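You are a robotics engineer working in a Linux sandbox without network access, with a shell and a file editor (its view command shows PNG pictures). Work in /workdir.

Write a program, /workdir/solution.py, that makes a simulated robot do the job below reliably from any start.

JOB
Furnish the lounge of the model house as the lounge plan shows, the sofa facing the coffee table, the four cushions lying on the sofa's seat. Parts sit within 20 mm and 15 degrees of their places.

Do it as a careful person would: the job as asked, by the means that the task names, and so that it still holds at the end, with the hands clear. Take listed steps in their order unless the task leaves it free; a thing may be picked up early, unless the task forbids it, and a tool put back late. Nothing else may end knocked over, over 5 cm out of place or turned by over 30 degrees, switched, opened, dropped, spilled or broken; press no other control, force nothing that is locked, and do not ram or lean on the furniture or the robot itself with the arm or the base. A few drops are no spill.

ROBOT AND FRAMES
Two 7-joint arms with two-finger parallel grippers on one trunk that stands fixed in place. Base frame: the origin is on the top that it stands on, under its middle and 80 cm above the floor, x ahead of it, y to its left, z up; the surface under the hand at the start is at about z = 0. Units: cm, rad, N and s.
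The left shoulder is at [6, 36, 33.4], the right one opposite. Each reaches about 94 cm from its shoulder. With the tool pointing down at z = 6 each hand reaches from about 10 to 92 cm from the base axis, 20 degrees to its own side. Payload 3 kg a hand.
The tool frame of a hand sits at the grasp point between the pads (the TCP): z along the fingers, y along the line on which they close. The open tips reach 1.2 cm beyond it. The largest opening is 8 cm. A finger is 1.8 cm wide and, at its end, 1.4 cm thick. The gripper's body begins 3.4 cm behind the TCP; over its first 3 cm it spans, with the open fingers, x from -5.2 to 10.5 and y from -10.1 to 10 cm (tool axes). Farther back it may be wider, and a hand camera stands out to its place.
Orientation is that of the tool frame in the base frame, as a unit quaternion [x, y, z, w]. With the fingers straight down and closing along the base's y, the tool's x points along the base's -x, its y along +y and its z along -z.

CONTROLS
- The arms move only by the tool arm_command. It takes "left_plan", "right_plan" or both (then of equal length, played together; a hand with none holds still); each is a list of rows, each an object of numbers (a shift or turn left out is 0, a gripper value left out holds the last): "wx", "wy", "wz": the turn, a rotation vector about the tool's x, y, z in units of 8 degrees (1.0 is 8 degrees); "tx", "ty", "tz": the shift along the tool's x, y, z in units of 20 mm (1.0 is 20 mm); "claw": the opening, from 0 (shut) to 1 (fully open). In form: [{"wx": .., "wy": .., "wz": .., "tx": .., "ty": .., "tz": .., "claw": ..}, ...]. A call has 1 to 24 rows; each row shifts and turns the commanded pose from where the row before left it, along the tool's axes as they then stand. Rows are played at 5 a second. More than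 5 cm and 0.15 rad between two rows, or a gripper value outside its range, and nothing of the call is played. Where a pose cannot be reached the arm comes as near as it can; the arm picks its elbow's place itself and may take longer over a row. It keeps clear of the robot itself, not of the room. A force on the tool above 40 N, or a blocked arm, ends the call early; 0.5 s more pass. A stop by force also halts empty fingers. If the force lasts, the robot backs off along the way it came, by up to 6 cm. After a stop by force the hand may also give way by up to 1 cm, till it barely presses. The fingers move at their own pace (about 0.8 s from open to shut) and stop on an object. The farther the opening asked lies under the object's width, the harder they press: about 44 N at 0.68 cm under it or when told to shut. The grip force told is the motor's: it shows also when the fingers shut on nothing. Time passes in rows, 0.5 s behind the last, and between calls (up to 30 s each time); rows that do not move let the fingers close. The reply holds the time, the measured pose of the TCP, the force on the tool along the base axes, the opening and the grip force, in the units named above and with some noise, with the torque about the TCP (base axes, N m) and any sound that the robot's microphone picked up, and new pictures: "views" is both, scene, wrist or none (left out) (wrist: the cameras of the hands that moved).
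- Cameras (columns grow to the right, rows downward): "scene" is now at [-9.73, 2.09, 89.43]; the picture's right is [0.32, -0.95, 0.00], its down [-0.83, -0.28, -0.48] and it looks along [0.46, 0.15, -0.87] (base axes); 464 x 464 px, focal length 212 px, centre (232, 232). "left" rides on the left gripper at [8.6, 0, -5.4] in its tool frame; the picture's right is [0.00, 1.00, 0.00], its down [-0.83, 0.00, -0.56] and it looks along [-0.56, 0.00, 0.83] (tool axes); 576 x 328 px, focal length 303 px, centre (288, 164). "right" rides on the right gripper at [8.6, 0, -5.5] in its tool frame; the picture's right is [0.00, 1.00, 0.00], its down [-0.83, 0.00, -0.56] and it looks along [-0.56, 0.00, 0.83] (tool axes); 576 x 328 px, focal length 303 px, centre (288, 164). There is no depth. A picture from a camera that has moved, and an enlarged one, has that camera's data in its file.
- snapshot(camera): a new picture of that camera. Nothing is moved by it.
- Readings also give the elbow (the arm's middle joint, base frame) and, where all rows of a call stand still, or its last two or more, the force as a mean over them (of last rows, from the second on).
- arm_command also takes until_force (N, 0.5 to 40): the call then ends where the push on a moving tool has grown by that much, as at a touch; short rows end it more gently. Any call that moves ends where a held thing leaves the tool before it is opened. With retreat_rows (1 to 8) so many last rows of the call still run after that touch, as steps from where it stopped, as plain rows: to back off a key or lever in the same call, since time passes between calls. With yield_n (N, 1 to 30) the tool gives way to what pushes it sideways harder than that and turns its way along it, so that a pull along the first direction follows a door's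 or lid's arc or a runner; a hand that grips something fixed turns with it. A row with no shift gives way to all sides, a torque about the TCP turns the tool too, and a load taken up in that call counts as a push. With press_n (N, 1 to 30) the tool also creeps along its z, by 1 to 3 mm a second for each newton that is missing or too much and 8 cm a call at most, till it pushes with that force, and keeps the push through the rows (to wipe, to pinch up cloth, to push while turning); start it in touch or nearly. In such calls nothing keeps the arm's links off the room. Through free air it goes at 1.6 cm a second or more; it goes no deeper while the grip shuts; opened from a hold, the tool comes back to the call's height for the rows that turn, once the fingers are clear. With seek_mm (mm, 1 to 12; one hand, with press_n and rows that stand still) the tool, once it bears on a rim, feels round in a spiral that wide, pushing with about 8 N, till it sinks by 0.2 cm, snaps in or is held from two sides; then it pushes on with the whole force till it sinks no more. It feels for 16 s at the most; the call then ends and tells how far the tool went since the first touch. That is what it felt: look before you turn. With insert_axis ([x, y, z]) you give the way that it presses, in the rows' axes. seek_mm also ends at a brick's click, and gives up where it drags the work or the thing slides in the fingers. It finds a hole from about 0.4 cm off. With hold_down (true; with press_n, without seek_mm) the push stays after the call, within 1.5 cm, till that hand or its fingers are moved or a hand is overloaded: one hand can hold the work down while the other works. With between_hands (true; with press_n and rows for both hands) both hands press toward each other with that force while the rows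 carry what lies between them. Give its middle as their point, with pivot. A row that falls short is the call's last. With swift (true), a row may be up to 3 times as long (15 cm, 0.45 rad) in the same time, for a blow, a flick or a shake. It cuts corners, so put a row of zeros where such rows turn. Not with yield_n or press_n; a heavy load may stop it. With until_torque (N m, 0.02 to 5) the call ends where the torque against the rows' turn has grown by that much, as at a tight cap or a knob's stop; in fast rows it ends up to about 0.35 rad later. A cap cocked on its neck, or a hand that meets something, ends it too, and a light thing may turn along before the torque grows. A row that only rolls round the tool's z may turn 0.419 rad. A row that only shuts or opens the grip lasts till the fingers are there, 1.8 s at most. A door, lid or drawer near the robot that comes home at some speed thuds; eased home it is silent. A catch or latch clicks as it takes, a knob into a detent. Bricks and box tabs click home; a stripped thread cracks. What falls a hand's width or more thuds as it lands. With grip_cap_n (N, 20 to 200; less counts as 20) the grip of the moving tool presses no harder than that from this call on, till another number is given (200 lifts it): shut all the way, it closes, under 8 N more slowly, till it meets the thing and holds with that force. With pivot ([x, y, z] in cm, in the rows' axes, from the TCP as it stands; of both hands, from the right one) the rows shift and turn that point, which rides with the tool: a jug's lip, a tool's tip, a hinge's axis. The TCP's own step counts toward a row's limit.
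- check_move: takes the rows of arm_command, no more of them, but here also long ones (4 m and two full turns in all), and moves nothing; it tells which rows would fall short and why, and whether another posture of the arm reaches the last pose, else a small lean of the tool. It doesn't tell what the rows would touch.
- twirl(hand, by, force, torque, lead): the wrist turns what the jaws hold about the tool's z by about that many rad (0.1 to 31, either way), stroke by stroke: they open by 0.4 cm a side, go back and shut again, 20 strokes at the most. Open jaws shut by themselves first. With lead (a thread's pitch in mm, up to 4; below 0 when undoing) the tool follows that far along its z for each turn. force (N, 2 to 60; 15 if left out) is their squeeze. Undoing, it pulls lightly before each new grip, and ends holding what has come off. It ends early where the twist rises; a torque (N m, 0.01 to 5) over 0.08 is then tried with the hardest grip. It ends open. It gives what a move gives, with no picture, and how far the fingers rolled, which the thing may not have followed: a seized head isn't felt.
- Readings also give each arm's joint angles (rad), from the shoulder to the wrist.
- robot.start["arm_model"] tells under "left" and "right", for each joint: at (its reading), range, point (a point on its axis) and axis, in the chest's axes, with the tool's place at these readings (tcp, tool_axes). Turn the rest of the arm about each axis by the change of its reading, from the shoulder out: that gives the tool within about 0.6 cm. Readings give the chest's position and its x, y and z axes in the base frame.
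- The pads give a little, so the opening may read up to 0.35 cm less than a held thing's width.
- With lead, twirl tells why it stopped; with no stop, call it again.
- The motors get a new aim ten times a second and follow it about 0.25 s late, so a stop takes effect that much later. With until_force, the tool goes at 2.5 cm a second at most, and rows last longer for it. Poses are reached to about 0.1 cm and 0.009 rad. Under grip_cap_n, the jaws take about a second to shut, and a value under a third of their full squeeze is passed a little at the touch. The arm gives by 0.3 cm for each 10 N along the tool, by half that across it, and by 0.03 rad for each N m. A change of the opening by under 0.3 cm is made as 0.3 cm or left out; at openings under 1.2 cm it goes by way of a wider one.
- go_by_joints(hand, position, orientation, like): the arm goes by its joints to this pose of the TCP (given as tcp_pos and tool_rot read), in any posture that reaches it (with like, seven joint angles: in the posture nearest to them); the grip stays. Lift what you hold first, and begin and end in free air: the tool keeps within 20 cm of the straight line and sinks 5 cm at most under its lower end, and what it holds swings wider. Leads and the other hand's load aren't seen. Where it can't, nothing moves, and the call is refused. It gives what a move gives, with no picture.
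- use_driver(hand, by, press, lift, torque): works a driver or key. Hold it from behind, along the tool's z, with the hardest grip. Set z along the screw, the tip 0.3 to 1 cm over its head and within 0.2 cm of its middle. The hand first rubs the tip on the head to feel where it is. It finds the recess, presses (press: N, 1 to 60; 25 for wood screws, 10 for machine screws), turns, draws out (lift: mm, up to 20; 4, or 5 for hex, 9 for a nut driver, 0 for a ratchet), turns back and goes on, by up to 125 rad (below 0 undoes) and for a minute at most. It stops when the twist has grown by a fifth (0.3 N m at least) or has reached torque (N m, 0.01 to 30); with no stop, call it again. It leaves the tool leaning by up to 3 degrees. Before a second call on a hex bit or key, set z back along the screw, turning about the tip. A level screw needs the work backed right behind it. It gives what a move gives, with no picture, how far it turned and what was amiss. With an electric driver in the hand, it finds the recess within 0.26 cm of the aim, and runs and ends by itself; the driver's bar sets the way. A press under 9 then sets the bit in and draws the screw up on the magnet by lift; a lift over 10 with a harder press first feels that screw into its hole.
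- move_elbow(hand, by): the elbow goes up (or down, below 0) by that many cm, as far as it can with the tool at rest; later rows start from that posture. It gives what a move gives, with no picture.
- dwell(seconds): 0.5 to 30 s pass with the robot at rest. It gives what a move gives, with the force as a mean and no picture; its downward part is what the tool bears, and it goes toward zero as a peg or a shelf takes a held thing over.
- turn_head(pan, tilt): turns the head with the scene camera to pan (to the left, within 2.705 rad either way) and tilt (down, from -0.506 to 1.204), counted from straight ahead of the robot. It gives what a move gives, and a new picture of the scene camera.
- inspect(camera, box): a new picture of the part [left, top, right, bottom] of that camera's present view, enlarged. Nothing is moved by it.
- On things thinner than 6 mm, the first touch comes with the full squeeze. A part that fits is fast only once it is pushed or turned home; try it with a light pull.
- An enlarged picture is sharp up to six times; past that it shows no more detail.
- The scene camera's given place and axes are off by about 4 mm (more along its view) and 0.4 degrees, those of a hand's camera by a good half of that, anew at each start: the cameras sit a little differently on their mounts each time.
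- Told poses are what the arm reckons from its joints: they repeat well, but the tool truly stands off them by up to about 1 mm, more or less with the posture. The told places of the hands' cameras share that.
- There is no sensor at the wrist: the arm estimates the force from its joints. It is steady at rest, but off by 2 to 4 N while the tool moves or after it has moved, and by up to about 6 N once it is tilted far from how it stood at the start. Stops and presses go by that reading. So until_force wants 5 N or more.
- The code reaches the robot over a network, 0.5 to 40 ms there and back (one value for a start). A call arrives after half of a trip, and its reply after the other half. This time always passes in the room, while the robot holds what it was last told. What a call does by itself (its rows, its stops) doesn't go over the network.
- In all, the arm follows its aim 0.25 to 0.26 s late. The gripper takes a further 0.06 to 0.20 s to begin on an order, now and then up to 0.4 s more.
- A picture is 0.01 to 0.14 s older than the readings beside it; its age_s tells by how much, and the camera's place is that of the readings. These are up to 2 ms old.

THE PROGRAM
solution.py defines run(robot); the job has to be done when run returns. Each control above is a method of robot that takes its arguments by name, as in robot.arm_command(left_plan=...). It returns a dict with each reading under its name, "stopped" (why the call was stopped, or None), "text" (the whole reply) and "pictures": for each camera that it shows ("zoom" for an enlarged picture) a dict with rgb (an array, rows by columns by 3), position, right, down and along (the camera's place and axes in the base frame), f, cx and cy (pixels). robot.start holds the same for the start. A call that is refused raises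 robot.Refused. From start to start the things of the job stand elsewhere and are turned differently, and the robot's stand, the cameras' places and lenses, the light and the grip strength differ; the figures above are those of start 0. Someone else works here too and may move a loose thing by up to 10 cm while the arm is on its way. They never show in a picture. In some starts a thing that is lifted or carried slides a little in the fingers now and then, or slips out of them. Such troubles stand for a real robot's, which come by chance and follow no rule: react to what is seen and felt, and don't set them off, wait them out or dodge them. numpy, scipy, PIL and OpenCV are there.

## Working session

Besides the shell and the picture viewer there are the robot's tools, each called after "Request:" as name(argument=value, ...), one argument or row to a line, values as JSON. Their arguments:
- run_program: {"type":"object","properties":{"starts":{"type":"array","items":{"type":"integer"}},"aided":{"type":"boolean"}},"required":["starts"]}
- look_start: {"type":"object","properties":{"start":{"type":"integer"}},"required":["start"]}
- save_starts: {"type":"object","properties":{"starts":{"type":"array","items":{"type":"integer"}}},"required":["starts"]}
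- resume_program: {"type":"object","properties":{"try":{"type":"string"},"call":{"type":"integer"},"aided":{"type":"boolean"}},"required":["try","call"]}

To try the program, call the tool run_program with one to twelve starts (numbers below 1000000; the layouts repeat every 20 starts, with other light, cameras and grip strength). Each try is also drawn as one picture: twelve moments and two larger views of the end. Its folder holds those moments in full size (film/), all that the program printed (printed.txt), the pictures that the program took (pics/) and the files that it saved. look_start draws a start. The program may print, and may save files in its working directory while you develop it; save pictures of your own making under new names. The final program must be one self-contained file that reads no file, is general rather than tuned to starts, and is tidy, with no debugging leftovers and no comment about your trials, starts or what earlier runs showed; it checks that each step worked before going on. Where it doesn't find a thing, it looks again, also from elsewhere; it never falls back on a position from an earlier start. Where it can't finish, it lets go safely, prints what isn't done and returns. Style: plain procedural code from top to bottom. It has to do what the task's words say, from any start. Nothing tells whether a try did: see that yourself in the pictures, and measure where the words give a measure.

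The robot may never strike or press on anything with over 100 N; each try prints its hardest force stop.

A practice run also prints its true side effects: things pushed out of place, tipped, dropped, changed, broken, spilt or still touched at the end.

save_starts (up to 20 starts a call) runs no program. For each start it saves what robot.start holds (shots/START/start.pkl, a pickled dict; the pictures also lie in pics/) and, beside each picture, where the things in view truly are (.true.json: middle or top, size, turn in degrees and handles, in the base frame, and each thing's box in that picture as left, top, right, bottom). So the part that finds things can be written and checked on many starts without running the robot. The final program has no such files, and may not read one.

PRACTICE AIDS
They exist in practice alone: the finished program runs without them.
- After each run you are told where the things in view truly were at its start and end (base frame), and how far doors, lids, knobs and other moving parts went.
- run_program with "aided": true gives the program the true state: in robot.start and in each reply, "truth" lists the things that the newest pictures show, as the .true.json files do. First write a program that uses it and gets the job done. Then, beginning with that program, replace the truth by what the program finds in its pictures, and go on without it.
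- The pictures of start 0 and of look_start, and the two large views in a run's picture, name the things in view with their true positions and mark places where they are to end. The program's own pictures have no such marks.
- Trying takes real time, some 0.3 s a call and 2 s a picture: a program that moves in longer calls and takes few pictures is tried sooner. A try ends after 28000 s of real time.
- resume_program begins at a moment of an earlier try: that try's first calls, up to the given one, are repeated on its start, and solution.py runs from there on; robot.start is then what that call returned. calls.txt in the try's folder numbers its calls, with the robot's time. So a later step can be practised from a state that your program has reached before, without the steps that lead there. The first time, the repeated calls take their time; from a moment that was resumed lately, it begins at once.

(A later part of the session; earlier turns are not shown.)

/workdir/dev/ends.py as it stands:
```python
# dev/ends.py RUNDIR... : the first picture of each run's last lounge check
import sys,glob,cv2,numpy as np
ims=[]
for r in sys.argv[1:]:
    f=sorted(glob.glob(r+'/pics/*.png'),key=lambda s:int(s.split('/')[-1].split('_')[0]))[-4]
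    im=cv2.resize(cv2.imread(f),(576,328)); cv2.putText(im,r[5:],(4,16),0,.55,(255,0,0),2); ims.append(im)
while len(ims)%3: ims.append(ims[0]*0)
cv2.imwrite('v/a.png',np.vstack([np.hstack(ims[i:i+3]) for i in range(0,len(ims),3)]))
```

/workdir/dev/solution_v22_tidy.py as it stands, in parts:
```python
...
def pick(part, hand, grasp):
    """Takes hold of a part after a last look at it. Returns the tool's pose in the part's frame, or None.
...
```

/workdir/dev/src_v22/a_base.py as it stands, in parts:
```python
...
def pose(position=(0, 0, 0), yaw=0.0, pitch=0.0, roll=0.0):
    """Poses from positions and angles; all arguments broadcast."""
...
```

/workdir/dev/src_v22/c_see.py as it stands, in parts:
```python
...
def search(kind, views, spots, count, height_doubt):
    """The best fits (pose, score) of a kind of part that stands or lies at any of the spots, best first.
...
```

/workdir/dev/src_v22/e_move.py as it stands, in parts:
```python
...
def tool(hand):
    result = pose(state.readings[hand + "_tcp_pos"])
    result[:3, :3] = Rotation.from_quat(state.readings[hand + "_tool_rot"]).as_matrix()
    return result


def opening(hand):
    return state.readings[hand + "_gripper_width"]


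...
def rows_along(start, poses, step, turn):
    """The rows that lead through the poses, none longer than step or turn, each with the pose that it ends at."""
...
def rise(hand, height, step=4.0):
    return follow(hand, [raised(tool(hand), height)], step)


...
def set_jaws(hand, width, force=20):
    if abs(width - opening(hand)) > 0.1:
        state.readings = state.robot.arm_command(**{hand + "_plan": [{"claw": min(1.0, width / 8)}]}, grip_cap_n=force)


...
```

View /workdir/v/b.png

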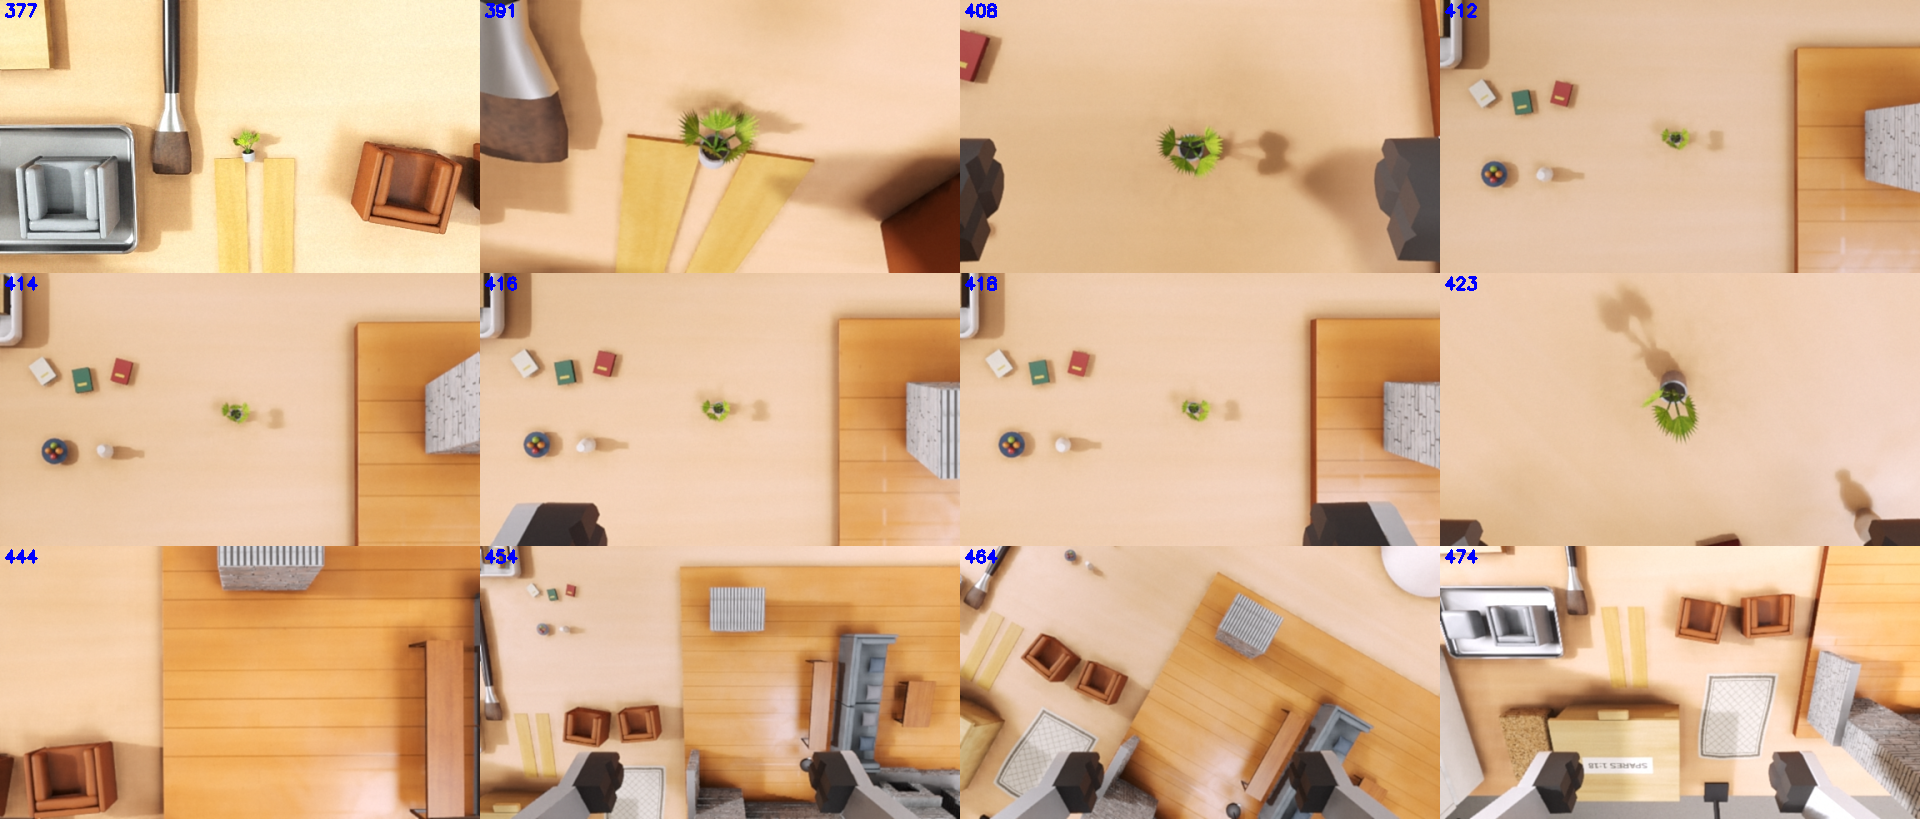

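Request:
resume_program(
  try="runs/072_start230",
  call=431,
)

```text
start 230: the program ran to its end; ended at 783 s after 3 calls; force stops 1, the hardest at 40 N; side effects: palm on the floor; picture: runs/073_start230/film.png
truly, at the start (base frame, cm): miniature grey sofa middle [30.0, 48.0, 3.2], turned 0.0 degrees; miniature console table middle [36.4, 6.0, 1.9], turned -98.0 degrees; miniature potted palm middle [45.5, -14.7, 0.7], turned 99.0 degrees; miniature floor lamp middle [33.6, -3.6, 4.2], turned -12.0 degrees; miniature coffee table middle [39.1, -2.2, 1.1], turned 8.0 degrees; miniature box tree middle [59.7, 36.3, 12.8], turned -90.0 degrees; model house middle [45.0, 46.0, 20.6], turned -90.0 degrees; miniature log middle [58.9, 37.8, 4.7], turned -90.0 degrees; miniature log middle [59.0, 38.5, 4.4], turned -90.0 degrees; miniature log middle [58.7, 37.0, 4.4], turned -90.0 degrees; miniature log middle [58.7, 38.4, 3.5], turned -90.0 degrees; miniature log middle [59.0, 36.5, 3.4], turned -90.0 degrees; miniature dining chair middle [45.9, 60.9, 3.5], turned -91.0 degrees; miniature dining table middle [42.8, 64.4, 3.4], turned -90.0 degrees; miniature armchair middle [48.0, -4.5, 1.8], turned -10.0 degrees; miniature armchair middle [47.5, 3.5, 1.8], turned 5.0 degrees
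truly, at the end (base frame, cm): miniature grey sofa middle [43.9, 35.7, 3.2], turned -91.0 degrees; miniature console table middle [44.1, 29.3, 3.1], turned -90.0 degrees; miniature armchair middle [47.5, 3.5, 1.8], turned 5.0 degrees; miniature armchair middle [48.0, -4.5, 1.8], turned -10.0 degrees; miniature rug middle [62.4, 1.2, 0.1], its own corners [[55.4, 6.6, 0.1], [55.3, -3.2, 0.1], [69.2, -4.0, 0.1], [69.3, 5.8, 0.1]], 100% lying open; model house middle [45.0, 46.0, 20.6], turned -90.0 degrees; floor veneer strip middle [52.0, -12.5, 0.1], turned 0.0 degrees; floor veneer strip middle [52.0, -15.7, 0.1], turned 2.0 degrees; soft dusting brush middle [37.5, -19.6, 0.5], turned -1.0 degrees; log dish middle [23.5, -16.5, 0.7], turned -90.0 degrees; keep box lid middle [65.6, -15.0, 5.9], turned to -0.0 degrees (shut 0.0, open 105.0); wooden keep box middle [66.0, -15.0, 2.8], turned -90.0 degrees; resin armchair print middle [48.5, -26.1, 2.2], turned 0.0 degrees
truly, parts that move: keep box lid turns from 0 (shut) to 105 (open) degrees: -0 at the start, -0 to -0 on the way, -0 at the end; curing box door turns from 0 (shut) to 115 (open) degrees: 0 at the start, 0 to 0 on the way, 0 at the end
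clock: 782.6
left_tcp_pos: [40.73, 15.47, 5.83]
left_tool_rot: [-0.127, 0.992, 0.0, -0.003]
left_contact_force: [0.0, -2.8, -1.2]
left_gripper_width: 0.0
left_grasp_force: 33.5
left_elbow: [6.49, 12.4, 55.99]
right_tcp_pos: [31.94, -62.0, 59.98]
right_tool_rot: [0.258, 0.966, -0.001, 0.0]
right_contact_force: [1.7, -0.6, 0.2]
right_gripper_width: 7.99
right_grasp_force: 0.1
right_elbow: [-3.62, -35.02, 64.6]
head pan, tilt: [0.314, 1.065]
heard: thud, thud, thud, thud
stops so far: 1, the hardest at 40 N
stopped in row 17 (left hand): the held thing left the tool; the commanded pose is now the measured one
```

```bash
cd /workdir && python3 - <<'E'
import glob,re,collections
N=collections.Counter()
for f in sorted(glob.glob('runs/*/log.txt')):
    L=open(f,errors='ignore').read().split('\n')
    part=None
    for i,l in enumerate(L):
        m=re.search(r'plan (?:ASIDE )?(.*?) direct/via',l)
        if m: part=m.group(1).split()[-1]
        if ' carry ' in l: N[part]+=1
        if 'left the tool' in l:
            N[str(part)+' slip']+=1
            if part in('palm',):
                car=[x for x in L[i:i+4] if 'carry' in x]
                snd=[x for x in L[i:i+12] if 'SOUND' in x]
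                nxt=[x for x in L[i:i+150] if re.search(r'plan palm.*pick',x)]
                print(f[5:-8],l[:22],car[0][5:] if car else '',snd[0][14:] if snd else '',re.search(r'pick.*?lean \d+',nxt[0]).group(0) if nxt else 'not found')
print(N)
E
grep -a -l "on the floor" runs/*/printed.txt 2>/dev/null
cat > solution.py <<'E'
def run(robot):
    print("\n".join(l for l in robot.start["text"].split("\n") if not any(k in l for k in ("chest","joint","moment","right","head"))))
    robot.snapshot(camera="left")
E
```

```text
042_start140 [366]    STOP arm_comm    carry False w 0.78 at [44.2, 22.5, 7.1]  pick [41.4, 22.6, 2.6] yaw -15 lean 0
044_start182 [406]    STOP arm_comm    carry False w 0.34 at [44.7, 1.7, 7.5]  pick [38.8, -1.6, 2.6] yaw 180 lean 12
044_start184 [363]    STOP arm_comm    carry False w 0.22 at [46.3, 7.8, 7.7]  pick [41.9, 5.9, 2.6] yaw -105 lean 12
046_start199 [2389]    STOP arm_com ]   carry False w 0.0 at [42.5, 25.9, 6.4]  pick [34.7, 28.9, 2.7] yaw -45 lean 36
050_start203 [ 95]    STOP arm_comm    carry False w 0.4 at [41.4, 19.6, 5.7]  pick [44.5, 21.6, 2.5] yaw 177 lean 3
053_start181 [584]    STOP arm_comm   pick [54.9, -38.8, 1.4] yaw 15 lean 12
Counter({'cushion': 539, 'palm': 180, 'lamp': 163, 'console': 151, 'sofa': 118, 'table': 118, 'cushion slip': 19, None: 10, 'console slip': 6, 'table slip': 6, 'palm slip': 6, 'sofa slip': 2})
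```

Request:
resume_program(
  try="runs/072_start230",
  call=430,
)

```text
start 230: the program ran to its end; ended at 779 s after 1 calls; force stops 1, the hardest at 40 N; side effects: palm is still touched; picture: runs/074_start230/film.png
truly, at the start (base frame, cm): miniature grey sofa middle [30.0, 48.0, 3.2], turned 0.0 degrees; miniature console table middle [36.4, 6.0, 1.9], turned -98.0 degrees; miniature potted palm middle [45.5, -14.7, 0.7], turned 99.0 degrees; miniature floor lamp middle [33.6, -3.6, 4.2], turned -12.0 degrees; miniature coffee table middle [39.1, -2.2, 1.1], turned 8.0 degrees; miniature box tree middle [59.7, 36.3, 12.8], turned -90.0 degrees; model house middle [45.0, 46.0, 20.6], turned -90.0 degrees; miniature log middle [58.9, 37.8, 4.7], turned -90.0 degrees; miniature log middle [59.0, 38.5, 4.4], turned -90.0 degrees; miniature log middle [58.7, 37.0, 4.4], turned -90.0 degrees; miniature log middle [58.7, 38.4, 3.5], turned -90.0 degrees; miniature log middle [59.0, 36.5, 3.4], turned -90.0 degrees; miniature dining chair middle [45.9, 60.9, 3.5], turned -91.0 degrees; miniature dining table middle [42.8, 64.4, 3.4], turned -90.0 degrees; miniature armchair middle [48.0, -4.5, 1.8], turned -10.0 degrees; miniature armchair middle [47.5, 3.5, 1.8], turned 5.0 degrees
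truly, at the end (base frame, cm): miniature potted palm middle [33.4, 1.8, 3.5], turned 175.0 degrees; miniature vase middle [33.5, -7.0, 0.9], turned -90.0 degrees; miniature book middle [28.0, -6.0, 0.2], turned -105.0 degrees; miniature book middle [28.6, -8.7, 0.2], turned -80.0 degrees; miniature fruit bowl middle [33.5, -10.5, 0.4], turned -90.0 degrees; miniature armchair middle [47.5, 3.5, 1.8], turned 5.0 degrees; miniature book middle [28.0, -11.4, 0.2], turned -55.0 degrees; miniature armchair middle [48.0, -4.5, 1.8], turned -10.0 degrees; log dish middle [23.5, -16.5, 0.7], turned -90.0 degrees; soft dusting brush middle [37.5, -19.6, 0.5], turned -1.0 degrees; floor veneer strip middle [52.0, -12.5, 0.1], turned 0.0 degrees; floor veneer strip middle [52.0, -15.7, 0.1], turned 2.0 degrees; miniature rug middle [62.4, 1.2, 0.1], its own corners [[55.4, 6.6, 0.1], [55.3, -3.2, 0.1], [69.2, -4.0, 0.1], [69.3, 5.8, 0.1]], 100% lying open; resin armchair print middle [48.5, -26.1, 2.2], turned 0.0 degrees; white brick panel middle [24.5, -31.0, 0.5], turned -88.0 degrees; steel drip tray middle [48.5, -29.6, 0.6], turned -90.0 degrees
truly, parts that move: keep box lid turns from 0 (shut) to 105 (open) degrees: -0 at the start, -0 to -0 on the way, -0 at the end; curing box door turns from 0 (shut) to 115 (open) degrees: 0 at the start, 0 to 0 on the way, 0 at the end
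clock: 778.5
left_tcp_pos: [33.22, 1.79, 3.89]
left_tool_rot: [0.367, 0.93, 0.002, -0.002]
left_contact_force: [-0.8, -1.6, -1.9]
left_gripper_width: 1.65
left_grasp_force: 18.0
left_elbow: [2.69, 12.4, 55.79]
stops so far: 1, the hardest at 40 N
```

```bash
cd /workdir && cp dev/solution_v22_tidy.py solution.py; ls runs/074_start230/pics; python3 - <<'E'
import cv2,glob
f=sorted(glob.glob('runs/074_start230/pics/*left.png'))[-1]
im=cv2.imread(f)[200:,188:388]; cv2.imwrite('v/a.png',cv2.resize(im,None,fx=4,fy=4,interpolation=cv2.INTER_CUBIC))
import re,collections
W=[]
for f in sorted(glob.glob('runs/*/log.txt')):
    if int(f.split('/')[1][:3])<30: continue
    L=open(f,errors='ignore').read().split('\n'); part=None
    for i,l in enumerate(L):
        m=re.search(r'plan (?:ASIDE )?(.*?) direct/via.*pick.*?lean (\d+)',l)
        if m: part=m.group(1); lean=int(m.group(2))
        m=re.search(r'pick ok w ([\d.]+)',l)
        if m and part=='palm':
            c=[re.search(r'carry (\w+) w ([\d.]+)',x) for x in L[i:i+5]]; c=[x for x in c if x]
            if c: W.append((float(m.group(1)),c[0].group(1)[0],float(c[0].group(2))))
print(len(W)); print(sorted(collections.Counter((round(w,1),ok,round(w2,1)) for w,ok,w2 in W).items()))
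E
```

```text
471_left.json
471_left.png
139
[((1.5, 'T', 1.5), 27), ((1.6, 'F', 0.2), 1), ((1.6, 'F', 0.3), 1), ((1.6, 'F', 0.8), 1), ((1.6, 'T', 1.5), 2), ((1.6, 'T', 1.6), 34), ((1.7, 'T', 1.5), 1), ((1.7, 'T', 1.6), 2), ((1.7, 'T', 1.7), 22), ((1.8, 'F', 0.0), 1), ((1.8, 'T', 1.7), 4), ((1.8, 'T', 1.8), 11), ((1.9, 'F', 0.4), 1), ((1.9, 'T', 1.6), 1), ((1.9, 'T', 1.8), 1), ((1.9, 'T', 1.9), 22), ((2.0, 'T', 2.0), 1), ((2.1, 'T', 2.0), 1), ((2.1, 'T', 2.1), 4), ((2.2, 'T', 2.2), 1)]
```

View /workdir/v/a.png

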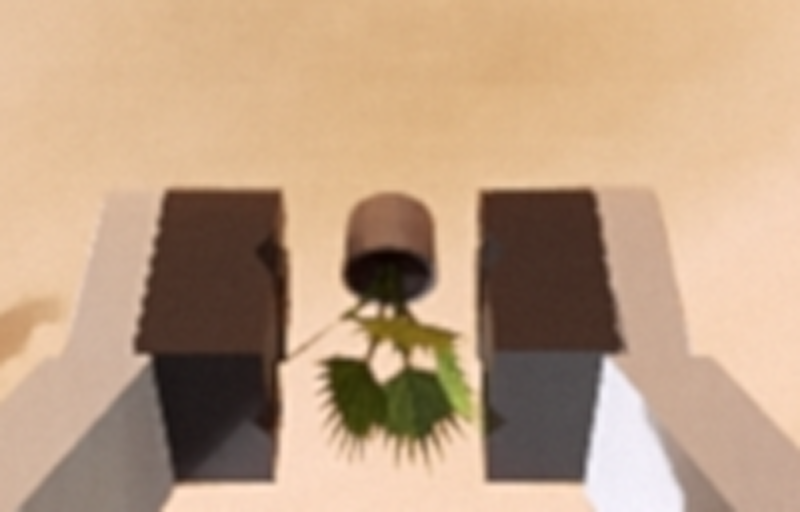

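```bash
cd /workdir && cat > dev/probe_palm.py <<'E'

def run(robot):
    state.robot, state.readings = robot, robot.start
    h='left'; T=tool(h)
    if MODE:
        state.readings=robot.arm_command(left_plan=[{"claw":(opening(h)-MODE)/8}],grip_cap_n=20)
        print('set',opening(h),state.readings['left_grasp_force'],state.readings['stopped'])
    A=pose((40.73,15.47,5.83)); A[:3,:3]=Rotation.from_quat([-0.127,0.992,0,0]).as_matrix()
    B=pose((4,8,1.5))@A@pose(yaw=SPIN)
    rows=rows_along(T,[A],0.95,4)+rows_along(A,[B],0.95,4)
    for lap in range(4):
        r=state.readings=robot.arm_command(left_plan=[x for x,_ in rows[:24]])
        print(r['clock'],r['left_tcp_pos'],opening(h),r['left_grasp_force'],r['stopped'],[l for l in r['text'].split('\n') if 'heard' in l])
        if r['stopped']: break
        rows=rows_along(tool(h),[T if lap%2==0 else B],1.1,4)
    at=tool(h)[:3,3]
    if r['stopped']:
        rise(h,35); set_jaws(h,8)
        for c in ('left','scene'):
            print(c,[(np.round(t['centre']-at,1).tolist(),t['tilt']) for t in robot.snapshot(camera=c).get('truth',[]) if 'palm' in t['name']])
E
(cat src/*.py; echo "MODE,SPIN=0,0"; cat dev/probe_palm.py) > solution.py
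```

```text
(no output)
```

Request:
resume_program(
  try="runs/072_start230",
  call=430,
  aided=true,
)

```text
start 230: the program ran to its end; ended at 799 s after 4 calls; force stops 0; side effects: palm is still touched; picture: runs/075_start230/film.png
truly, at the start (base frame, cm): miniature grey sofa middle [30.0, 48.0, 3.2], turned 0.0 degrees; miniature console table middle [36.4, 6.0, 1.9], turned -98.0 degrees; miniature potted palm middle [45.5, -14.7, 0.7], turned 99.0 degrees; miniature floor lamp middle [33.6, -3.6, 4.2], turned -12.0 degrees; miniature coffee table middle [39.1, -2.2, 1.1], turned 8.0 degrees; miniature box tree middle [59.7, 36.3, 12.8], turned -90.0 degrees; model house middle [45.0, 46.0, 20.6], turned -90.0 degrees; miniature log middle [58.9, 37.8, 4.7], turned -90.0 degrees; miniature log middle [59.0, 38.5, 4.4], turned -90.0 degrees; miniature log middle [58.7, 37.0, 4.4], turned -90.0 degrees; miniature log middle [58.7, 38.4, 3.5], turned -90.0 degrees; miniature log middle [59.0, 36.5, 3.4], turned -90.0 degrees; miniature dining chair middle [45.9, 60.9, 3.5], turned -91.0 degrees; miniature dining table middle [42.8, 64.4, 3.4], turned -90.0 degrees; miniature armchair middle [48.0, -4.5, 1.8], turned -10.0 degrees; miniature armchair middle [47.5, 3.5, 1.8], turned 5.0 degrees
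truly, at the end (base frame, cm): miniature potted palm middle [33.4, 1.8, 3.6], turned 175.0 degrees; miniature vase middle [33.5, -7.0, 0.9], turned -90.0 degrees; miniature armchair middle [48.0, -4.5, 1.8], turned -10.0 degrees; log dish middle [23.5, -16.5, 0.7], turned -90.0 degrees; soft dusting brush middle [37.5, -19.6, 0.5], turned -1.0 degrees; floor veneer strip middle [52.0, -12.5, 0.1], turned 0.0 degrees; floor veneer strip middle [52.0, -15.7, 0.1], turned 2.0 degrees; miniature rug middle [62.4, 1.2, 0.1], its own corners [[55.4, 6.6, 0.1], [55.3, -3.2, 0.1], [69.2, -4.0, 0.1], [69.3, 5.8, 0.1]], 100% lying open; resin armchair print middle [48.5, -26.1, 2.2], turned 0.0 degrees; white brick panel middle [24.5, -31.0, 0.5], turned -88.0 degrees; steel drip tray middle [48.5, -29.6, 0.6], turned -90.0 degrees; plywood floor panel middle [36.5, -34.0, 0.5], turned -89.0 degrees; keep box lid middle [65.6, -15.0, 5.9], turned to -0.0 degrees (shut 0.0, open 105.0); wooden keep box middle [66.0, -15.0, 2.8], turned -90.0 degrees; resin footstool print middle [48.5, -33.6, 1.5], turned 0.0 degrees; sanding block middle [66.0, -28.5, 1.5], turned 0.0 degrees
truly, parts that move: keep box lid turns from 0 (shut) to 105 (open) degrees: -0 at the start, -0 to -0 on the way, -0 at the end
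783.8 [43.61, 21.06, 6.78] 1.65 18.1 None []
788.6 [33.17, 1.8, 3.77] 1.65 17.7 None []
793.7 [44.62, 23.51, 7.26] 1.65 17.7 None []
798.8 [33.21, 1.77, 4.0] 1.65 17.6 None []
```

Request:
resume_program(
  try="runs/072_start230",
  call=430,
)

```text
start 230: the program ran to its end; ended at 799 s after 4 calls; force stops 0; side effects: palm is still touched; picture: runs/076_start230/film.png
truly, at the start (base frame, cm): miniature grey sofa middle [30.0, 48.0, 3.2], turned 0.0 degrees; miniature console table middle [36.4, 6.0, 1.9], turned -98.0 degrees; miniature potted palm middle [45.5, -14.7, 0.7], turned 99.0 degrees; miniature floor lamp middle [33.6, -3.6, 4.2], turned -12.0 degrees; miniature coffee table middle [39.1, -2.2, 1.1], turned 8.0 degrees; miniature box tree middle [59.7, 36.3, 12.8], turned -90.0 degrees; model house middle [45.0, 46.0, 20.6], turned -90.0 degrees; miniature log middle [58.9, 37.8, 4.7], turned -90.0 degrees; miniature log middle [59.0, 38.5, 4.4], turned -90.0 degrees; miniature log middle [58.7, 37.0, 4.4], turned -90.0 degrees; miniature log middle [58.7, 38.4, 3.5], turned -90.0 degrees; miniature log middle [59.0, 36.5, 3.4], turned -90.0 degrees; miniature dining chair middle [45.9, 60.9, 3.5], turned -91.0 degrees; miniature dining table middle [42.8, 64.4, 3.4], turned -90.0 degrees; miniature armchair middle [48.0, -4.5, 1.8], turned -10.0 degrees; miniature armchair middle [47.5, 3.5, 1.8], turned 5.0 degrees
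truly, at the end (base frame, cm): miniature potted palm middle [33.3, 1.9, 3.4], turned 168.0 degrees; miniature vase middle [33.5, -7.0, 0.9], turned -90.0 degrees; miniature armchair middle [48.0, -4.5, 1.8], turned -10.0 degrees; log dish middle [23.5, -16.5, 0.7], turned -90.0 degrees; soft dusting brush middle [37.5, -19.6, 0.5], turned -1.0 degrees; floor veneer strip middle [52.0, -12.5, 0.1], turned 0.0 degrees; floor veneer strip middle [52.0, -15.7, 0.1], turned 2.0 degrees; miniature rug middle [62.4, 1.2, 0.1], its own corners [[55.4, 6.6, 0.1], [55.3, -3.2, 0.1], [69.2, -4.0, 0.1], [69.3, 5.8, 0.1]], 100% lying open; resin armchair print middle [48.5, -26.1, 2.2], turned 0.0 degrees; white brick panel middle [24.5, -31.0, 0.5], turned -88.0 degrees; steel drip tray middle [48.5, -29.6, 0.6], turned -90.0 degrees; plywood floor panel middle [36.5, -34.0, 0.5], turned -89.0 degrees; keep box lid middle [65.6, -15.0, 5.9], turned to -0.0 degrees (shut 0.0, open 105.0); wooden keep box middle [66.0, -15.0, 2.8], turned -90.0 degrees; resin footstool print middle [48.5, -33.6, 1.5], turned 0.0 degrees; sanding block middle [66.0, -28.5, 1.5], turned 0.0 degrees
truly, parts that move: keep box lid turns from 0 (shut) to 105 (open) degrees: -0 at the start, -0 to -0 on the way, -0 at the end
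783.8 [43.63, 21.04, 6.97] 1.54 17.9 None []
788.6 [33.22, 1.83, 3.8] 1.54 17.6 None []
793.7 [44.75, 23.48, 7.31] 1.54 17.7 None []
798.8 [33.11, 1.76, 3.82] 1.54 17.7 None []
```

```bash
cd /workdir && cp dev/solution_v22_tidy.py solution.py && md5sum solution.py
```

```text
02905b5f254b3795b5249decb563857c  solution.py
```

Request:
run_program(
  starts=[225,232,233,235,250,269],
)

```text
start 225: the program ran to its end; ended at 836 s after 449 calls; force stops 0; side effects: none; picture: runs/077_start225/film.png
truly, at the start (base frame, cm): miniature grey sofa middle [30.0, 28.0, 3.2], turned 0.0 degrees; miniature console table middle [33.2, -13.3, 1.9], turned -94.0 degrees; miniature floor lamp middle [32.5, -34.2, 4.2], turned -7.0 degrees; miniature coffee table middle [37.7, -20.0, 1.1], turned -72.0 degrees; miniature box tree middle [59.7, 16.3, 12.8], turned -90.0 degrees; model house middle [45.0, 26.0, 20.6], turned -90.0 degrees; miniature log middle [58.9, 17.8, 4.7], turned -90.0 degrees; miniature log middle [58.7, 17.0, 4.4], turned -90.0 degrees; miniature log middle [59.0, 18.5, 4.4], turned -90.0 degrees; miniature log middle [58.7, 18.4, 3.5], turned -90.0 degrees; miniature log middle [59.0, 16.5, 3.4], turned -90.0 degrees; miniature log middle [58.9, 19.0, 3.4], turned -90.0 degrees; keep box lid middle [65.5, -35.0, 5.9], turned to -0.0 degrees (shut 0.0, open 105.0); floor veneer strip middle [52.0, -32.5, 0.1], turned 0.0 degrees; floor veneer strip middle [52.0, -35.7, 0.1], turned 2.0 degrees; miniature armchair middle [48.0, -24.5, 1.8], turned -10.0 degrees
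truly, at the end (base frame, cm): miniature grey sofa middle [44.0, 15.9, 3.2], turned -91.0 degrees; miniature cushion middle [50.0, 17.2, 3.7], turned 90.0 degrees; miniature cushion middle [46.0, 17.0, 3.7], turned 0.0 degrees; miniature cushion middle [42.0, 17.2, 3.7], turned 0.0 degrees; miniature cushion middle [37.9, 17.3, 3.7], turned 89.0 degrees; miniature console table middle [43.8, 9.6, 3.1], turned -90.0 degrees; miniature potted palm middle [47.4, 9.3, 6.0], turned -92.0 degrees; miniature floor lamp middle [54.4, 9.0, 5.4], turned -89.0 degrees; miniature coffee table middle [43.9, 24.3, 2.3], turned -90.0 degrees
truly, parts that move: keep box lid turns from 0 (shut) to 105 (open) degrees: -0 at the start, -0 to -0 on the way, -0 at the end; engraver hood turns from 0 (shut) to 135 (open) degrees: -0 at the start, -0 to -0 on the way, -0 at the end; right work clamp turns from 0 (shut) to 90 (open) degrees: 90 at the start, 90 to 90 on the way, 90 at the end; curing box door turns from 0 (shut) to 115 (open) degrees: 0 at the start, 0 to 0 on the way, 0 at the end; miniature lamp switch slides from 0 (shut) to 4 (open) mm: 0 at the start, 0 to 0 on the way, 0 at the end
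The lounge is furnished as the plan shows.

start 232: the program ran to its end; ended at 831 s after 449 calls; force stops 0; side effects: none; picture: runs/077_start232/film.png
truly, at the start (base frame, cm): miniature grey sofa middle [30.0, 28.0, 3.2], turned 0.0 degrees; miniature console table middle [34.5, -13.7, 1.9], turned -85.0 degrees; miniature floor lamp middle [41.7, -32.1, 4.2], turned 156.0 degrees; miniature coffee table middle [39.3, -22.0, 1.1], turned -25.0 degrees; miniature box tree middle [59.7, 16.3, 12.8], turned -90.0 degrees; resin armchair print middle [48.5, -46.1, 2.2], turned 0.0 degrees; keep box lid middle [65.6, -35.0, 5.9], turned to -0.0 degrees (shut 0.0, open 105.0); floor veneer strip middle [52.0, -35.7, 0.1], turned 2.0 degrees; steel drip tray middle [48.5, -49.6, 0.6], turned -90.0 degrees; soft dusting brush middle [37.5, -39.6, 0.5], turned -1.0 degrees; floor veneer strip middle [52.0, -32.5, 0.1], turned 0.0 degrees; resin footstool print middle [48.5, -53.6, 1.5], turned 0.0 degrees; model house middle [45.0, 26.0, 20.6], turned -90.0 degrees; curing box door middle [51.0, -69.6, 15.2], turned to 0.0 degrees (shut 0.0, open 115.0); miniature armchair middle [48.0, -24.5, 1.8], turned -10.0 degrees; wooden keep box middle [66.0, -35.0, 2.8], turned -90.0 degrees
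truly, at the end (base frame, cm): miniature grey sofa middle [44.1, 16.0, 3.2], turned -90.0 degrees; miniature cushion middle [38.1, 17.3, 3.7], turned -90.0 degrees; miniature cushion middle [42.0, 17.4, 3.7], turned 90.0 degrees; miniature cushion middle [45.8, 17.3, 3.7], turned -90.0 degrees; miniature cushion middle [49.7, 17.5, 3.7], turned 90.0 degrees; miniature console table middle [44.1, 9.6, 3.1], turned -90.0 degrees; miniature potted palm middle [47.5, 9.6, 6.0], turned -89.0 degrees; miniature floor lamp middle [54.4, 9.3, 5.4], turned -87.0 degrees; miniature coffee table middle [44.1, 24.2, 2.3], turned 90.0 degrees
truly, parts that move: keep box lid turns from 0 (shut) to 105 (open) degrees: -0 at the start, -0 to -0 on the way, -0 at the end; curing box door turns from 0 (shut) to 115 (open) degrees: 0 at the start, 0 to 0 on the way, 0 at the end; engraver hood turns from 0 (shut) to 135 (open) degrees: -0 at the start, -0 to -0 on the way, -0 at the end; right work clamp turns from 0 (shut) to 90 (open) degrees: 90 at the start, 90 to 90 on the way, 90 at the end; miniature lamp switch slides from 0 (shut) to 4 (open) mm: 0 at the start, 0 to 0 on the way, 0 at the end
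The lounge is furnished as the plan shows.

start 233: the program ran to its end; ended at 879 s after 507 calls; force stops 0; side effects: none; picture: runs/077_start233/film.png
truly, at the start (base frame, cm): miniature grey sofa middle [30.0, 28.0, 3.2], turned 0.0 degrees; miniature cushion middle [39.8, -35.1, 0.4], turned 103.0 degrees; miniature cushion middle [45.5, -30.5, 0.5], turned 117.0 degrees; miniature cushion middle [19.3, -19.8, 0.4], turned -106.0 degrees; miniature console table middle [37.1, -14.1, 1.9], turned -99.0 degrees; miniature floor lamp middle [27.5, -17.4, 4.2], turned -121.0 degrees; miniature coffee table middle [40.2, -24.2, 1.1], turned -92.0 degrees; miniature box tree middle [59.7, 16.3, 12.8], turned -90.0 degrees; miniature armchair middle [48.0, -24.5, 1.8], turned -10.0 degrees; floor veneer strip middle [51.2, -31.4, 0.1], turned -3.0 degrees; miniature armchair middle [47.5, -16.5, 1.8], turned 5.0 degrees; floor veneer strip middle [52.0, -35.7, 0.1], turned 2.0 degrees; keep box lid middle [65.6, -35.0, 5.9], turned to -0.0 degrees (shut 0.0, open 105.0); soft dusting brush middle [37.5, -39.6, 0.5], turned -1.0 degrees; resin armchair print middle [48.5, -46.1, 2.2], turned 0.0 degrees; miniature log middle [58.9, 17.8, 4.7], turned -90.0 degrees
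truly, at the end (base frame, cm): miniature grey sofa middle [44.0, 15.9, 3.2], turned -90.0 degrees; miniature cushion middle [38.2, 17.1, 3.7], turned 180.0 degrees; miniature cushion middle [46.0, 17.0, 3.7], turned 90.0 degrees; miniature cushion middle [42.0, 17.3, 3.7], turned 0.0 degrees; miniature cushion middle [49.6, 17.1, 3.7], turned -90.0 degrees; miniature console table middle [43.9, 9.7, 3.1], turned -90.0 degrees; miniature potted palm middle [47.3, 9.6, 6.0], turned -91.0 degrees; miniature floor lamp middle [54.1, 9.4, 5.4], turned -89.0 degrees; miniature coffee table middle [43.9, 24.4, 2.3], turned -90.0 degrees
truly, parts that move: keep box lid turns from 0 (shut) to 105 (open) degrees: -0 at the start, -0 to -0 on the way, -0 at the end; engraver hood turns from 0 (shut) to 135 (open) degrees: -0 at the start, -0 to -0 on the way, -0 at the end; right work clamp turns from 0 (shut) to 90 (open) degrees: 90 at the start, 90 to 90 on the way, 90 at the end; curing box door turns from 0 (shut) to 115 (open) degrees: 0 at the start, 0 to 0 on the way, 0 at the end; miniature lamp switch slides from 0 (shut) to 4 (open) mm: 0 at the start, 0 to 0 on the way, 0 at the end
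The back blue cushion can't be set down where it was to go.
The lounge is furnished as the plan shows.

start 235: the program ran to its end; ended at 1329 s after 738 calls; force stops 0; side effects: none; picture: runs/077_start235/film.png
truly, at the start (base frame, cm): miniature grey sofa middle [30.0, 28.0, 3.2], turned 0.0 degrees; miniature console table middle [32.7, -15.9, 1.9], turned -89.0 degrees; miniature floor lamp middle [45.7, -31.7, 4.2], turned 35.0 degrees; miniature coffee table middle [38.9, -21.8, 1.1], turned -91.0 degrees; miniature box tree middle [59.7, 16.3, 12.8], turned -90.0 degrees; resin armchair print middle [48.5, -46.1, 2.2], turned 0.0 degrees; keep box lid middle [65.5, -35.0, 5.9], turned to -0.0 degrees (shut 0.0, open 105.0); floor veneer strip middle [52.0, -35.7, 0.1], turned 2.0 degrees; floor veneer strip middle [52.0, -32.5, 0.1], turned 0.0 degrees; steel drip tray middle [48.5, -49.6, 0.6], turned -90.0 degrees; soft dusting brush middle [37.5, -39.6, 0.5], turned -1.0 degrees; resin footstool print middle [48.5, -53.6, 1.5], turned 0.0 degrees; miniature armchair middle [48.0, -24.5, 1.8], turned -10.0 degrees; wooden keep box middle [66.0, -35.0, 2.8], turned -90.0 degrees; curing box door middle [51.0, -69.6, 15.2], turned to 0.0 degrees (shut 0.0, open 115.0); sanding block middle [66.0, -48.5, 1.5], turned 0.0 degrees
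truly, at the end (base frame, cm): miniature grey sofa middle [44.3, 15.8, 3.2], turned -90.0 degrees; miniature cushion middle [38.2, 17.0, 3.7], turned 90.0 degrees; miniature cushion middle [42.2, 17.3, 3.7], turned 180.0 degrees; miniature cushion middle [46.0, 17.1, 3.7], turned 179.0 degrees; miniature cushion middle [49.8, 17.1, 3.7], turned 0.0 degrees; miniature console table middle [44.2, 8.8, 3.1], turned -88.0 degrees; miniature potted palm middle [47.6, 9.2, 6.0], turned -88.0 degrees; miniature floor lamp middle [53.7, 9.3, 5.4], turned -93.0 degrees; miniature coffee table middle [44.0, 24.1, 2.3], turned -89.0 degrees
truly, parts that move: keep box lid turns from 0 (shut) to 105 (open) degrees: -0 at the start, -0 to -0 on the way, -0 at the end; curing box door turns from 0 (shut) to 115 (open) degrees: 0 at the start, 0 to 0 on the way, 0 at the end; engraver hood turns from 0 (shut) to 135 (open) degrees: -0 at the start, -0 to -0 on the way, -0 at the end; right work clamp turns from 0 (shut) to 90 (open) degrees: 90 at the start, 90 to 90 on the way, 90 at the end; miniature lamp switch slides from 0 (shut) to 4 (open) mm: -0 at the start, -0 to -0 on the way, 0 at the end
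The palm slipped out of the fingers.
The palm slipped out of the fingers.
The back grey cushion slipped out of the fingers.
The palm isn't seen where it was.
The lounge is furnished as the plan shows.

start 250: the program ran to its end; ended at 914 s after 501 calls; force stops 0; side effects: none; picture: runs/077_start250/film.png
truly, at the start (base frame, cm): miniature grey sofa middle [30.0, 48.0, 3.2], turned 0.0 degrees; miniature console table middle [36.4, 6.0, 1.9], turned -98.0 degrees; miniature floor lamp middle [33.6, -3.5, 4.2], turned -12.0 degrees; miniature coffee table middle [39.1, -2.2, 1.1], turned 8.0 degrees; miniature box tree middle [59.7, 36.3, 12.8], turned -90.0 degrees; model house middle [45.0, 46.0, 20.6], turned -90.0 degrees; keep box lid middle [65.6, -15.0, 5.9], turned to -0.0 degrees (shut 0.0, open 105.0); miniature log middle [58.9, 37.8, 4.7], turned -90.0 degrees; miniature log middle [59.0, 38.5, 4.4], turned -90.0 degrees; miniature log middle [58.7, 37.0, 4.4], turned -90.0 degrees; miniature log middle [58.7, 38.4, 3.5], turned -90.0 degrees; miniature dining chair middle [45.9, 60.9, 3.5], turned -90.0 degrees; wooden keep box middle [66.0, -15.0, 2.8], turned -90.0 degrees; miniature dining table middle [42.8, 64.4, 3.4], turned -90.0 degrees; miniature dining chair middle [39.0, 60.8, 3.5], turned -90.0 degrees; floor veneer strip middle [52.0, -12.5, 0.1], turned 0.0 degrees
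truly, at the end (base frame, cm): miniature grey sofa middle [43.9, 36.0, 3.2], turned -90.0 degrees; miniature cushion middle [49.9, 37.2, 3.7], turned 180.0 degrees; miniature cushion middle [46.0, 37.4, 3.7], turned 0.0 degrees; miniature cushion middle [41.9, 37.3, 3.7], turned 0.0 degrees; miniature cushion middle [38.2, 37.5, 3.7], turned 0.0 degrees; miniature console table middle [44.1, 29.8, 3.1], turned 90.0 degrees; miniature potted palm middle [47.6, 29.9, 6.0], turned -92.0 degrees; miniature floor lamp middle [54.2, 29.4, 5.4], turned -93.0 degrees; miniature coffee table middle [44.1, 44.3, 2.3], turned 90.0 degrees
truly, parts that move: keep box lid turns from 0 (shut) to 105 (open) degrees: -0 at the start, -0 to -0 on the way, -0 at the end; curing box door turns from 0 (shut) to 115 (open) degrees: 0 at the start, 0 to 0 on the way, 0 at the end; miniature lamp switch slides from 0 (shut) to 4 (open) mm: 0 at the start, 0 to 0 on the way, 0 at the end
The lounge is furnished as the plan shows.

start 269: the program ran to its end; ended at 872 s after 494 calls; force stops 0; side effects: none; picture: runs/077_start269/film.png
truly, at the start (base frame, cm): miniature grey sofa middle [25.0, 53.0, 3.2], turned 0.0 degrees; miniature console table middle [30.8, 10.3, 1.9], turned -94.0 degrees; miniature floor lamp middle [20.6, 12.0, 4.2], turned 78.0 degrees; miniature coffee table middle [33.4, 2.3, 1.1], turned 84.0 degrees; miniature box tree middle [54.7, 41.3, 12.8], turned -90.0 degrees; model house middle [40.0, 51.0, 20.6], turned -90.0 degrees; miniature log middle [53.9, 42.8, 4.7], turned -90.0 degrees; miniature log middle [53.7, 42.0, 4.4], turned -90.0 degrees; miniature log middle [54.0, 43.5, 4.4], turned -90.0 degrees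; miniature log middle [53.7, 43.4, 3.5], turned -90.0 degrees; miniature log middle [53.7, 42.7, 3.4], turned -90.0 degrees; miniature rug middle [57.4, 6.2, 0.1], its own corners [[50.4, 11.6, 0.1], [50.3, 1.8, 0.1], [64.2, 1.0, 0.1], [64.3, 10.8, 0.1]], 100% lying open; miniature log middle [53.9, 44.0, 3.4], turned -90.0 degrees; miniature log middle [54.0, 41.5, 3.4], turned -90.0 degrees; keep box lid middle [60.6, -10.0, 5.9], turned to -0.0 degrees (shut 0.0, open 105.0); miniature armchair middle [42.5, 8.5, 1.8], turned 5.0 degrees
truly, at the end (base frame, cm): miniature grey sofa middle [39.0, 40.8, 3.2], turned -90.0 degrees; miniature cushion middle [32.8, 42.1, 3.7], turned -180.0 degrees; miniature cushion middle [40.7, 42.3, 3.7], turned -180.0 degrees; miniature cushion middle [36.7, 42.1, 3.7], turned 91.0 degrees; miniature cushion middle [44.6, 42.2, 3.7], turned -89.0 degrees; miniature console table middle [38.9, 34.7, 3.1], turned -90.0 degrees; miniature potted palm middle [42.4, 34.8, 6.0], turned -89.0 degrees; miniature floor lamp middle [49.4, 34.2, 5.4], turned -85.0 degrees; miniature coffee table middle [38.9, 49.1, 2.3], turned 90.0 degrees
truly, parts that move: keep box lid turns from 0 (shut) to 105 (open) degrees: -0 at the start, -0 to -0 on the way, -0 at the end; curing box door turns from 0 (shut) to 115 (open) degrees: 0 at the start, 0 to 0 on the way, 0 at the end; miniature lamp switch slides from 0 (shut) to 4 (open) mm: 0 at the start, 0 to 0 on the way, 0 at the end
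The lounge is furnished as the plan shows.
```

```bash
cd /workdir && md5sum solution.py
python3 - <<'E'
import numpy as np
# house, sofa, four cushions (by x), console, palm, lamp, coffee table: x, y, turn as told after each run
R={
224:((45,26),[(44.1,15.8,-90),(38.1,17.2,-179),(42,17.2,-180),(45.9,17.2,0),(49.7,17.2,90),(44.2,9.5,90),(47.6,9.5,-92),(54.3,9.1,-89),(44.1,24.1,-90)]),
227:((45,46),[(44.1,36,-89),(37.9,37.4,-89),(42,37.2,-180),(46,37.4,2),(49.7,37.4,91),(44.2,29.6,-89),(47.5,29.7,-91),(54.3,29.1,-88),(44,44.2,-90)]),
228:((45,26),[(44,15.8,-90),(37.8,17.1,0),(42,17.1,-179),(45.7,17.1,-179),(49.5,17.1,90),(43.8,9.4,-90),(47.3,9.4,-91),(54.3,9.1,-90),(44,24.1,-90)]),
246:((45,51),[(43.9,40.8,-90),(37.9,42.1,0),(41.8,42.3,89),(45.8,42.1,-89),(49.5,42,0),(43.8,34.4,-91),(46.9,34.6,-91),(54.3,34.1,-89),(43.9,49,-90)]),
251:((40,56),[(39.2,45.9,-90),(32.9,47.2,0),(37,47.4,90),(41,47.3,-179),(44.5,47.1,0),(39.1,39.7,-90),(42.4,39.8,-90),(49.3,39.1,-81),(38.9,54.4,-90)]),
225:((45,26),[(44,15.9,-91),(37.9,17.3,89),(42,17.2,0),(46,17,0),(50,17.2,90),(43.8,9.6,-90),(47.4,9.3,-92),(54.4,9,-89),(43.9,24.3,-90)]),
232:((45,26),[(44.1,16,-90),(38.1,17.3,-90),(42,17.4,90),(45.8,17.3,-90),(49.7,17.5,90),(44.1,9.6,-90),(47.5,9.6,-89),(54.4,9.3,-87),(44.1,24.2,90)]),
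233:((45,26),[(44,15.9,-90),(38.2,17.1,180),(42,17.3,0),(46,17,90),(49.6,17.1,-90),(43.9,9.7,-90),(47.3,9.6,-91),(54.1,9.4,-89),(43.9,24.4,-90)]),
235:((45,26),[(44.3,15.8,-90),(38.2,17,90),(42.2,17.3,180),(46,17.1,179),(49.8,17.1,0),(44.2,8.8,-88),(47.6,9.2,-88),(53.7,9.3,-93),(44,24.1,-89)]),
250:((45,46),[(43.9,36,-90),(38.2,37.5,0),(41.9,37.3,0),(46,37.4,0),(49.9,37.2,180),(44.1,29.8,90),(47.6,29.9,-92),(54.2,29.4,-93),(44.1,44.3,90)]),
269:((40,51),[(39,40.8,-90),(32.8,42.1,-180),(36.7,42.1,91),(40.7,42.3,-180),(44.6,42.2,-89),(38.9,34.7,-90),(42.4,34.8,-89),(49.4,34.2,-85),(38.9,49.1,90)])}
P=np.array([(-1,-10.5),(-6.8,-9.78),(-3,-9.78),(1,-9.78),(4.8,-9.78),(-1,-15.55),(2.5,-15.6),(9.25,-16.8),(-1,-1.8)]); per=np.array([360,90,90,90,90,180,360,360,180])
for k,(h,v) in R.items():
    v=np.array(v); d=np.linalg.norm(v[:,:2]-h-P,axis=1); a=abs((v[:,2]+90+per/2)%per-per/2)
    print(k,'worst %.0f mm, %.0f deg'%(10*d.max(),a.max()))
E
python3 dev/ends.py runs/072_start* runs/077_start*
awk 'length>120' solution.py | wc -l; grep -n -E "truth|open\(|pickle|imwrite|import " solution.py; grep -n "#" solution.py | cut -c1-130; cmp solution.py runs/077_start269/solution.py && echo "same as last run"
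```

```text
02905b5f254b3795b5249decb563857c  solution.py
224 worst 10 mm, 2 deg
227 worst 12 mm, 2 deg
228 worst 11 mm, 1 deg
246 worst 11 mm, 1 deg
251 worst 12 mm, 9 deg
225 worst 11 mm, 2 deg
232 worst 13 mm, 3 deg
233 worst 11 mm, 1 deg
235 worst 17 mm, 3 deg
250 worst 13 mm, 3 deg
269 worst 11 mm, 5 deg
0
5:from types import SimpleNamespace
7:import cv2
8:import numpy as np
9:from scipy.ndimage import maximum_filter1d
10:from scipy.spatial import cKDTree
11:from scipy.spatial.transform import Rotation
14:# ---------------------------------------------------------------- geometry
97:# ---------------------------------------------------------------- the shapes of the hand, the house and the parts
98:# A model is what a camera sees of a thing: a list of features (colour class or None for edges, weight, samples).
99:# Solids are the boxes that it fills. A thing's frame lies under its middle, with x along a part's length.
224:                (9.95, 17, -6.7, 0.1, 0, 2.9), (10.33, 17, -14.1, 7.35, 0, 2.9),  # hearth
225:                (11.2, 17, -6.5, -0.2, 0, 7), (12.5, 18.5, -12.2, 5.5, 0, 13.5),  # mantle, fireplace
226:                (12.5, 18.3, -6.4, -0.26, 0, 41.2),  # chimney
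227:                (16.1, 17.1, -34, 34, 0, 7), (6, 17, -34.5, -33, 0, 7), (6, 17, 33, 34.5, 0, 7),  # walls
228:                (13.4, 18.5, -33.5, -26.9, 0, 19.5), (13.4, 18.5, 24, 33.5, 0, 19.5),  # back pillars
229:                (-15.74, -11.15, -31.3, -25.4, 0, 9.1),  # front pillar
230:                (-10, 5.6, 13, 24, 0, 5.7),  # dining set
231:                (-15, 60, -150, -80, 0, 30), (-25, 60, 50, 150, 0, 42), (27, 60, -80, 50, 0, 42)]  # the workshop
233:# The kinds of part.
234:#   rests: the ways it stands or lies, upright first           least: the score that a close look must reach
235:#   key: the point that the camera aims at                     symmetry: how many turns about z look alike
236:#   grip: the height of the grasp point                        spare: how much higher it may be if a finger touches
237:#   turns, offsets, pitch: the grasps allowed                  force: the limit of the grip in N
238:#   width: across the grasp                                    span: its width when taken askew, if it can be
239:# The palm is taken across its narrow side, where its leaves don't tip it.
290:# The lounge plan in the house's frame, in the order of work: name, kind, spot, the part that it stands on or against,
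291:# and how far toward the coffee table it is shifted, counted from that part, to leave room for a finger.
305:# ---------------------------------------------------------------- matching models to pictures
482:# ---------------------------------------------------------------- the height map
551:# ---------------------------------------------------------------- moving the arms
726:# ---------------------------------------------------------------- looking
924:# ---------------------------------------------------------------- planning one move
1085:# ---------------------------------------------------------------- making one move
1184:# ---------------------------------------------------------------- the job
same as last run
```

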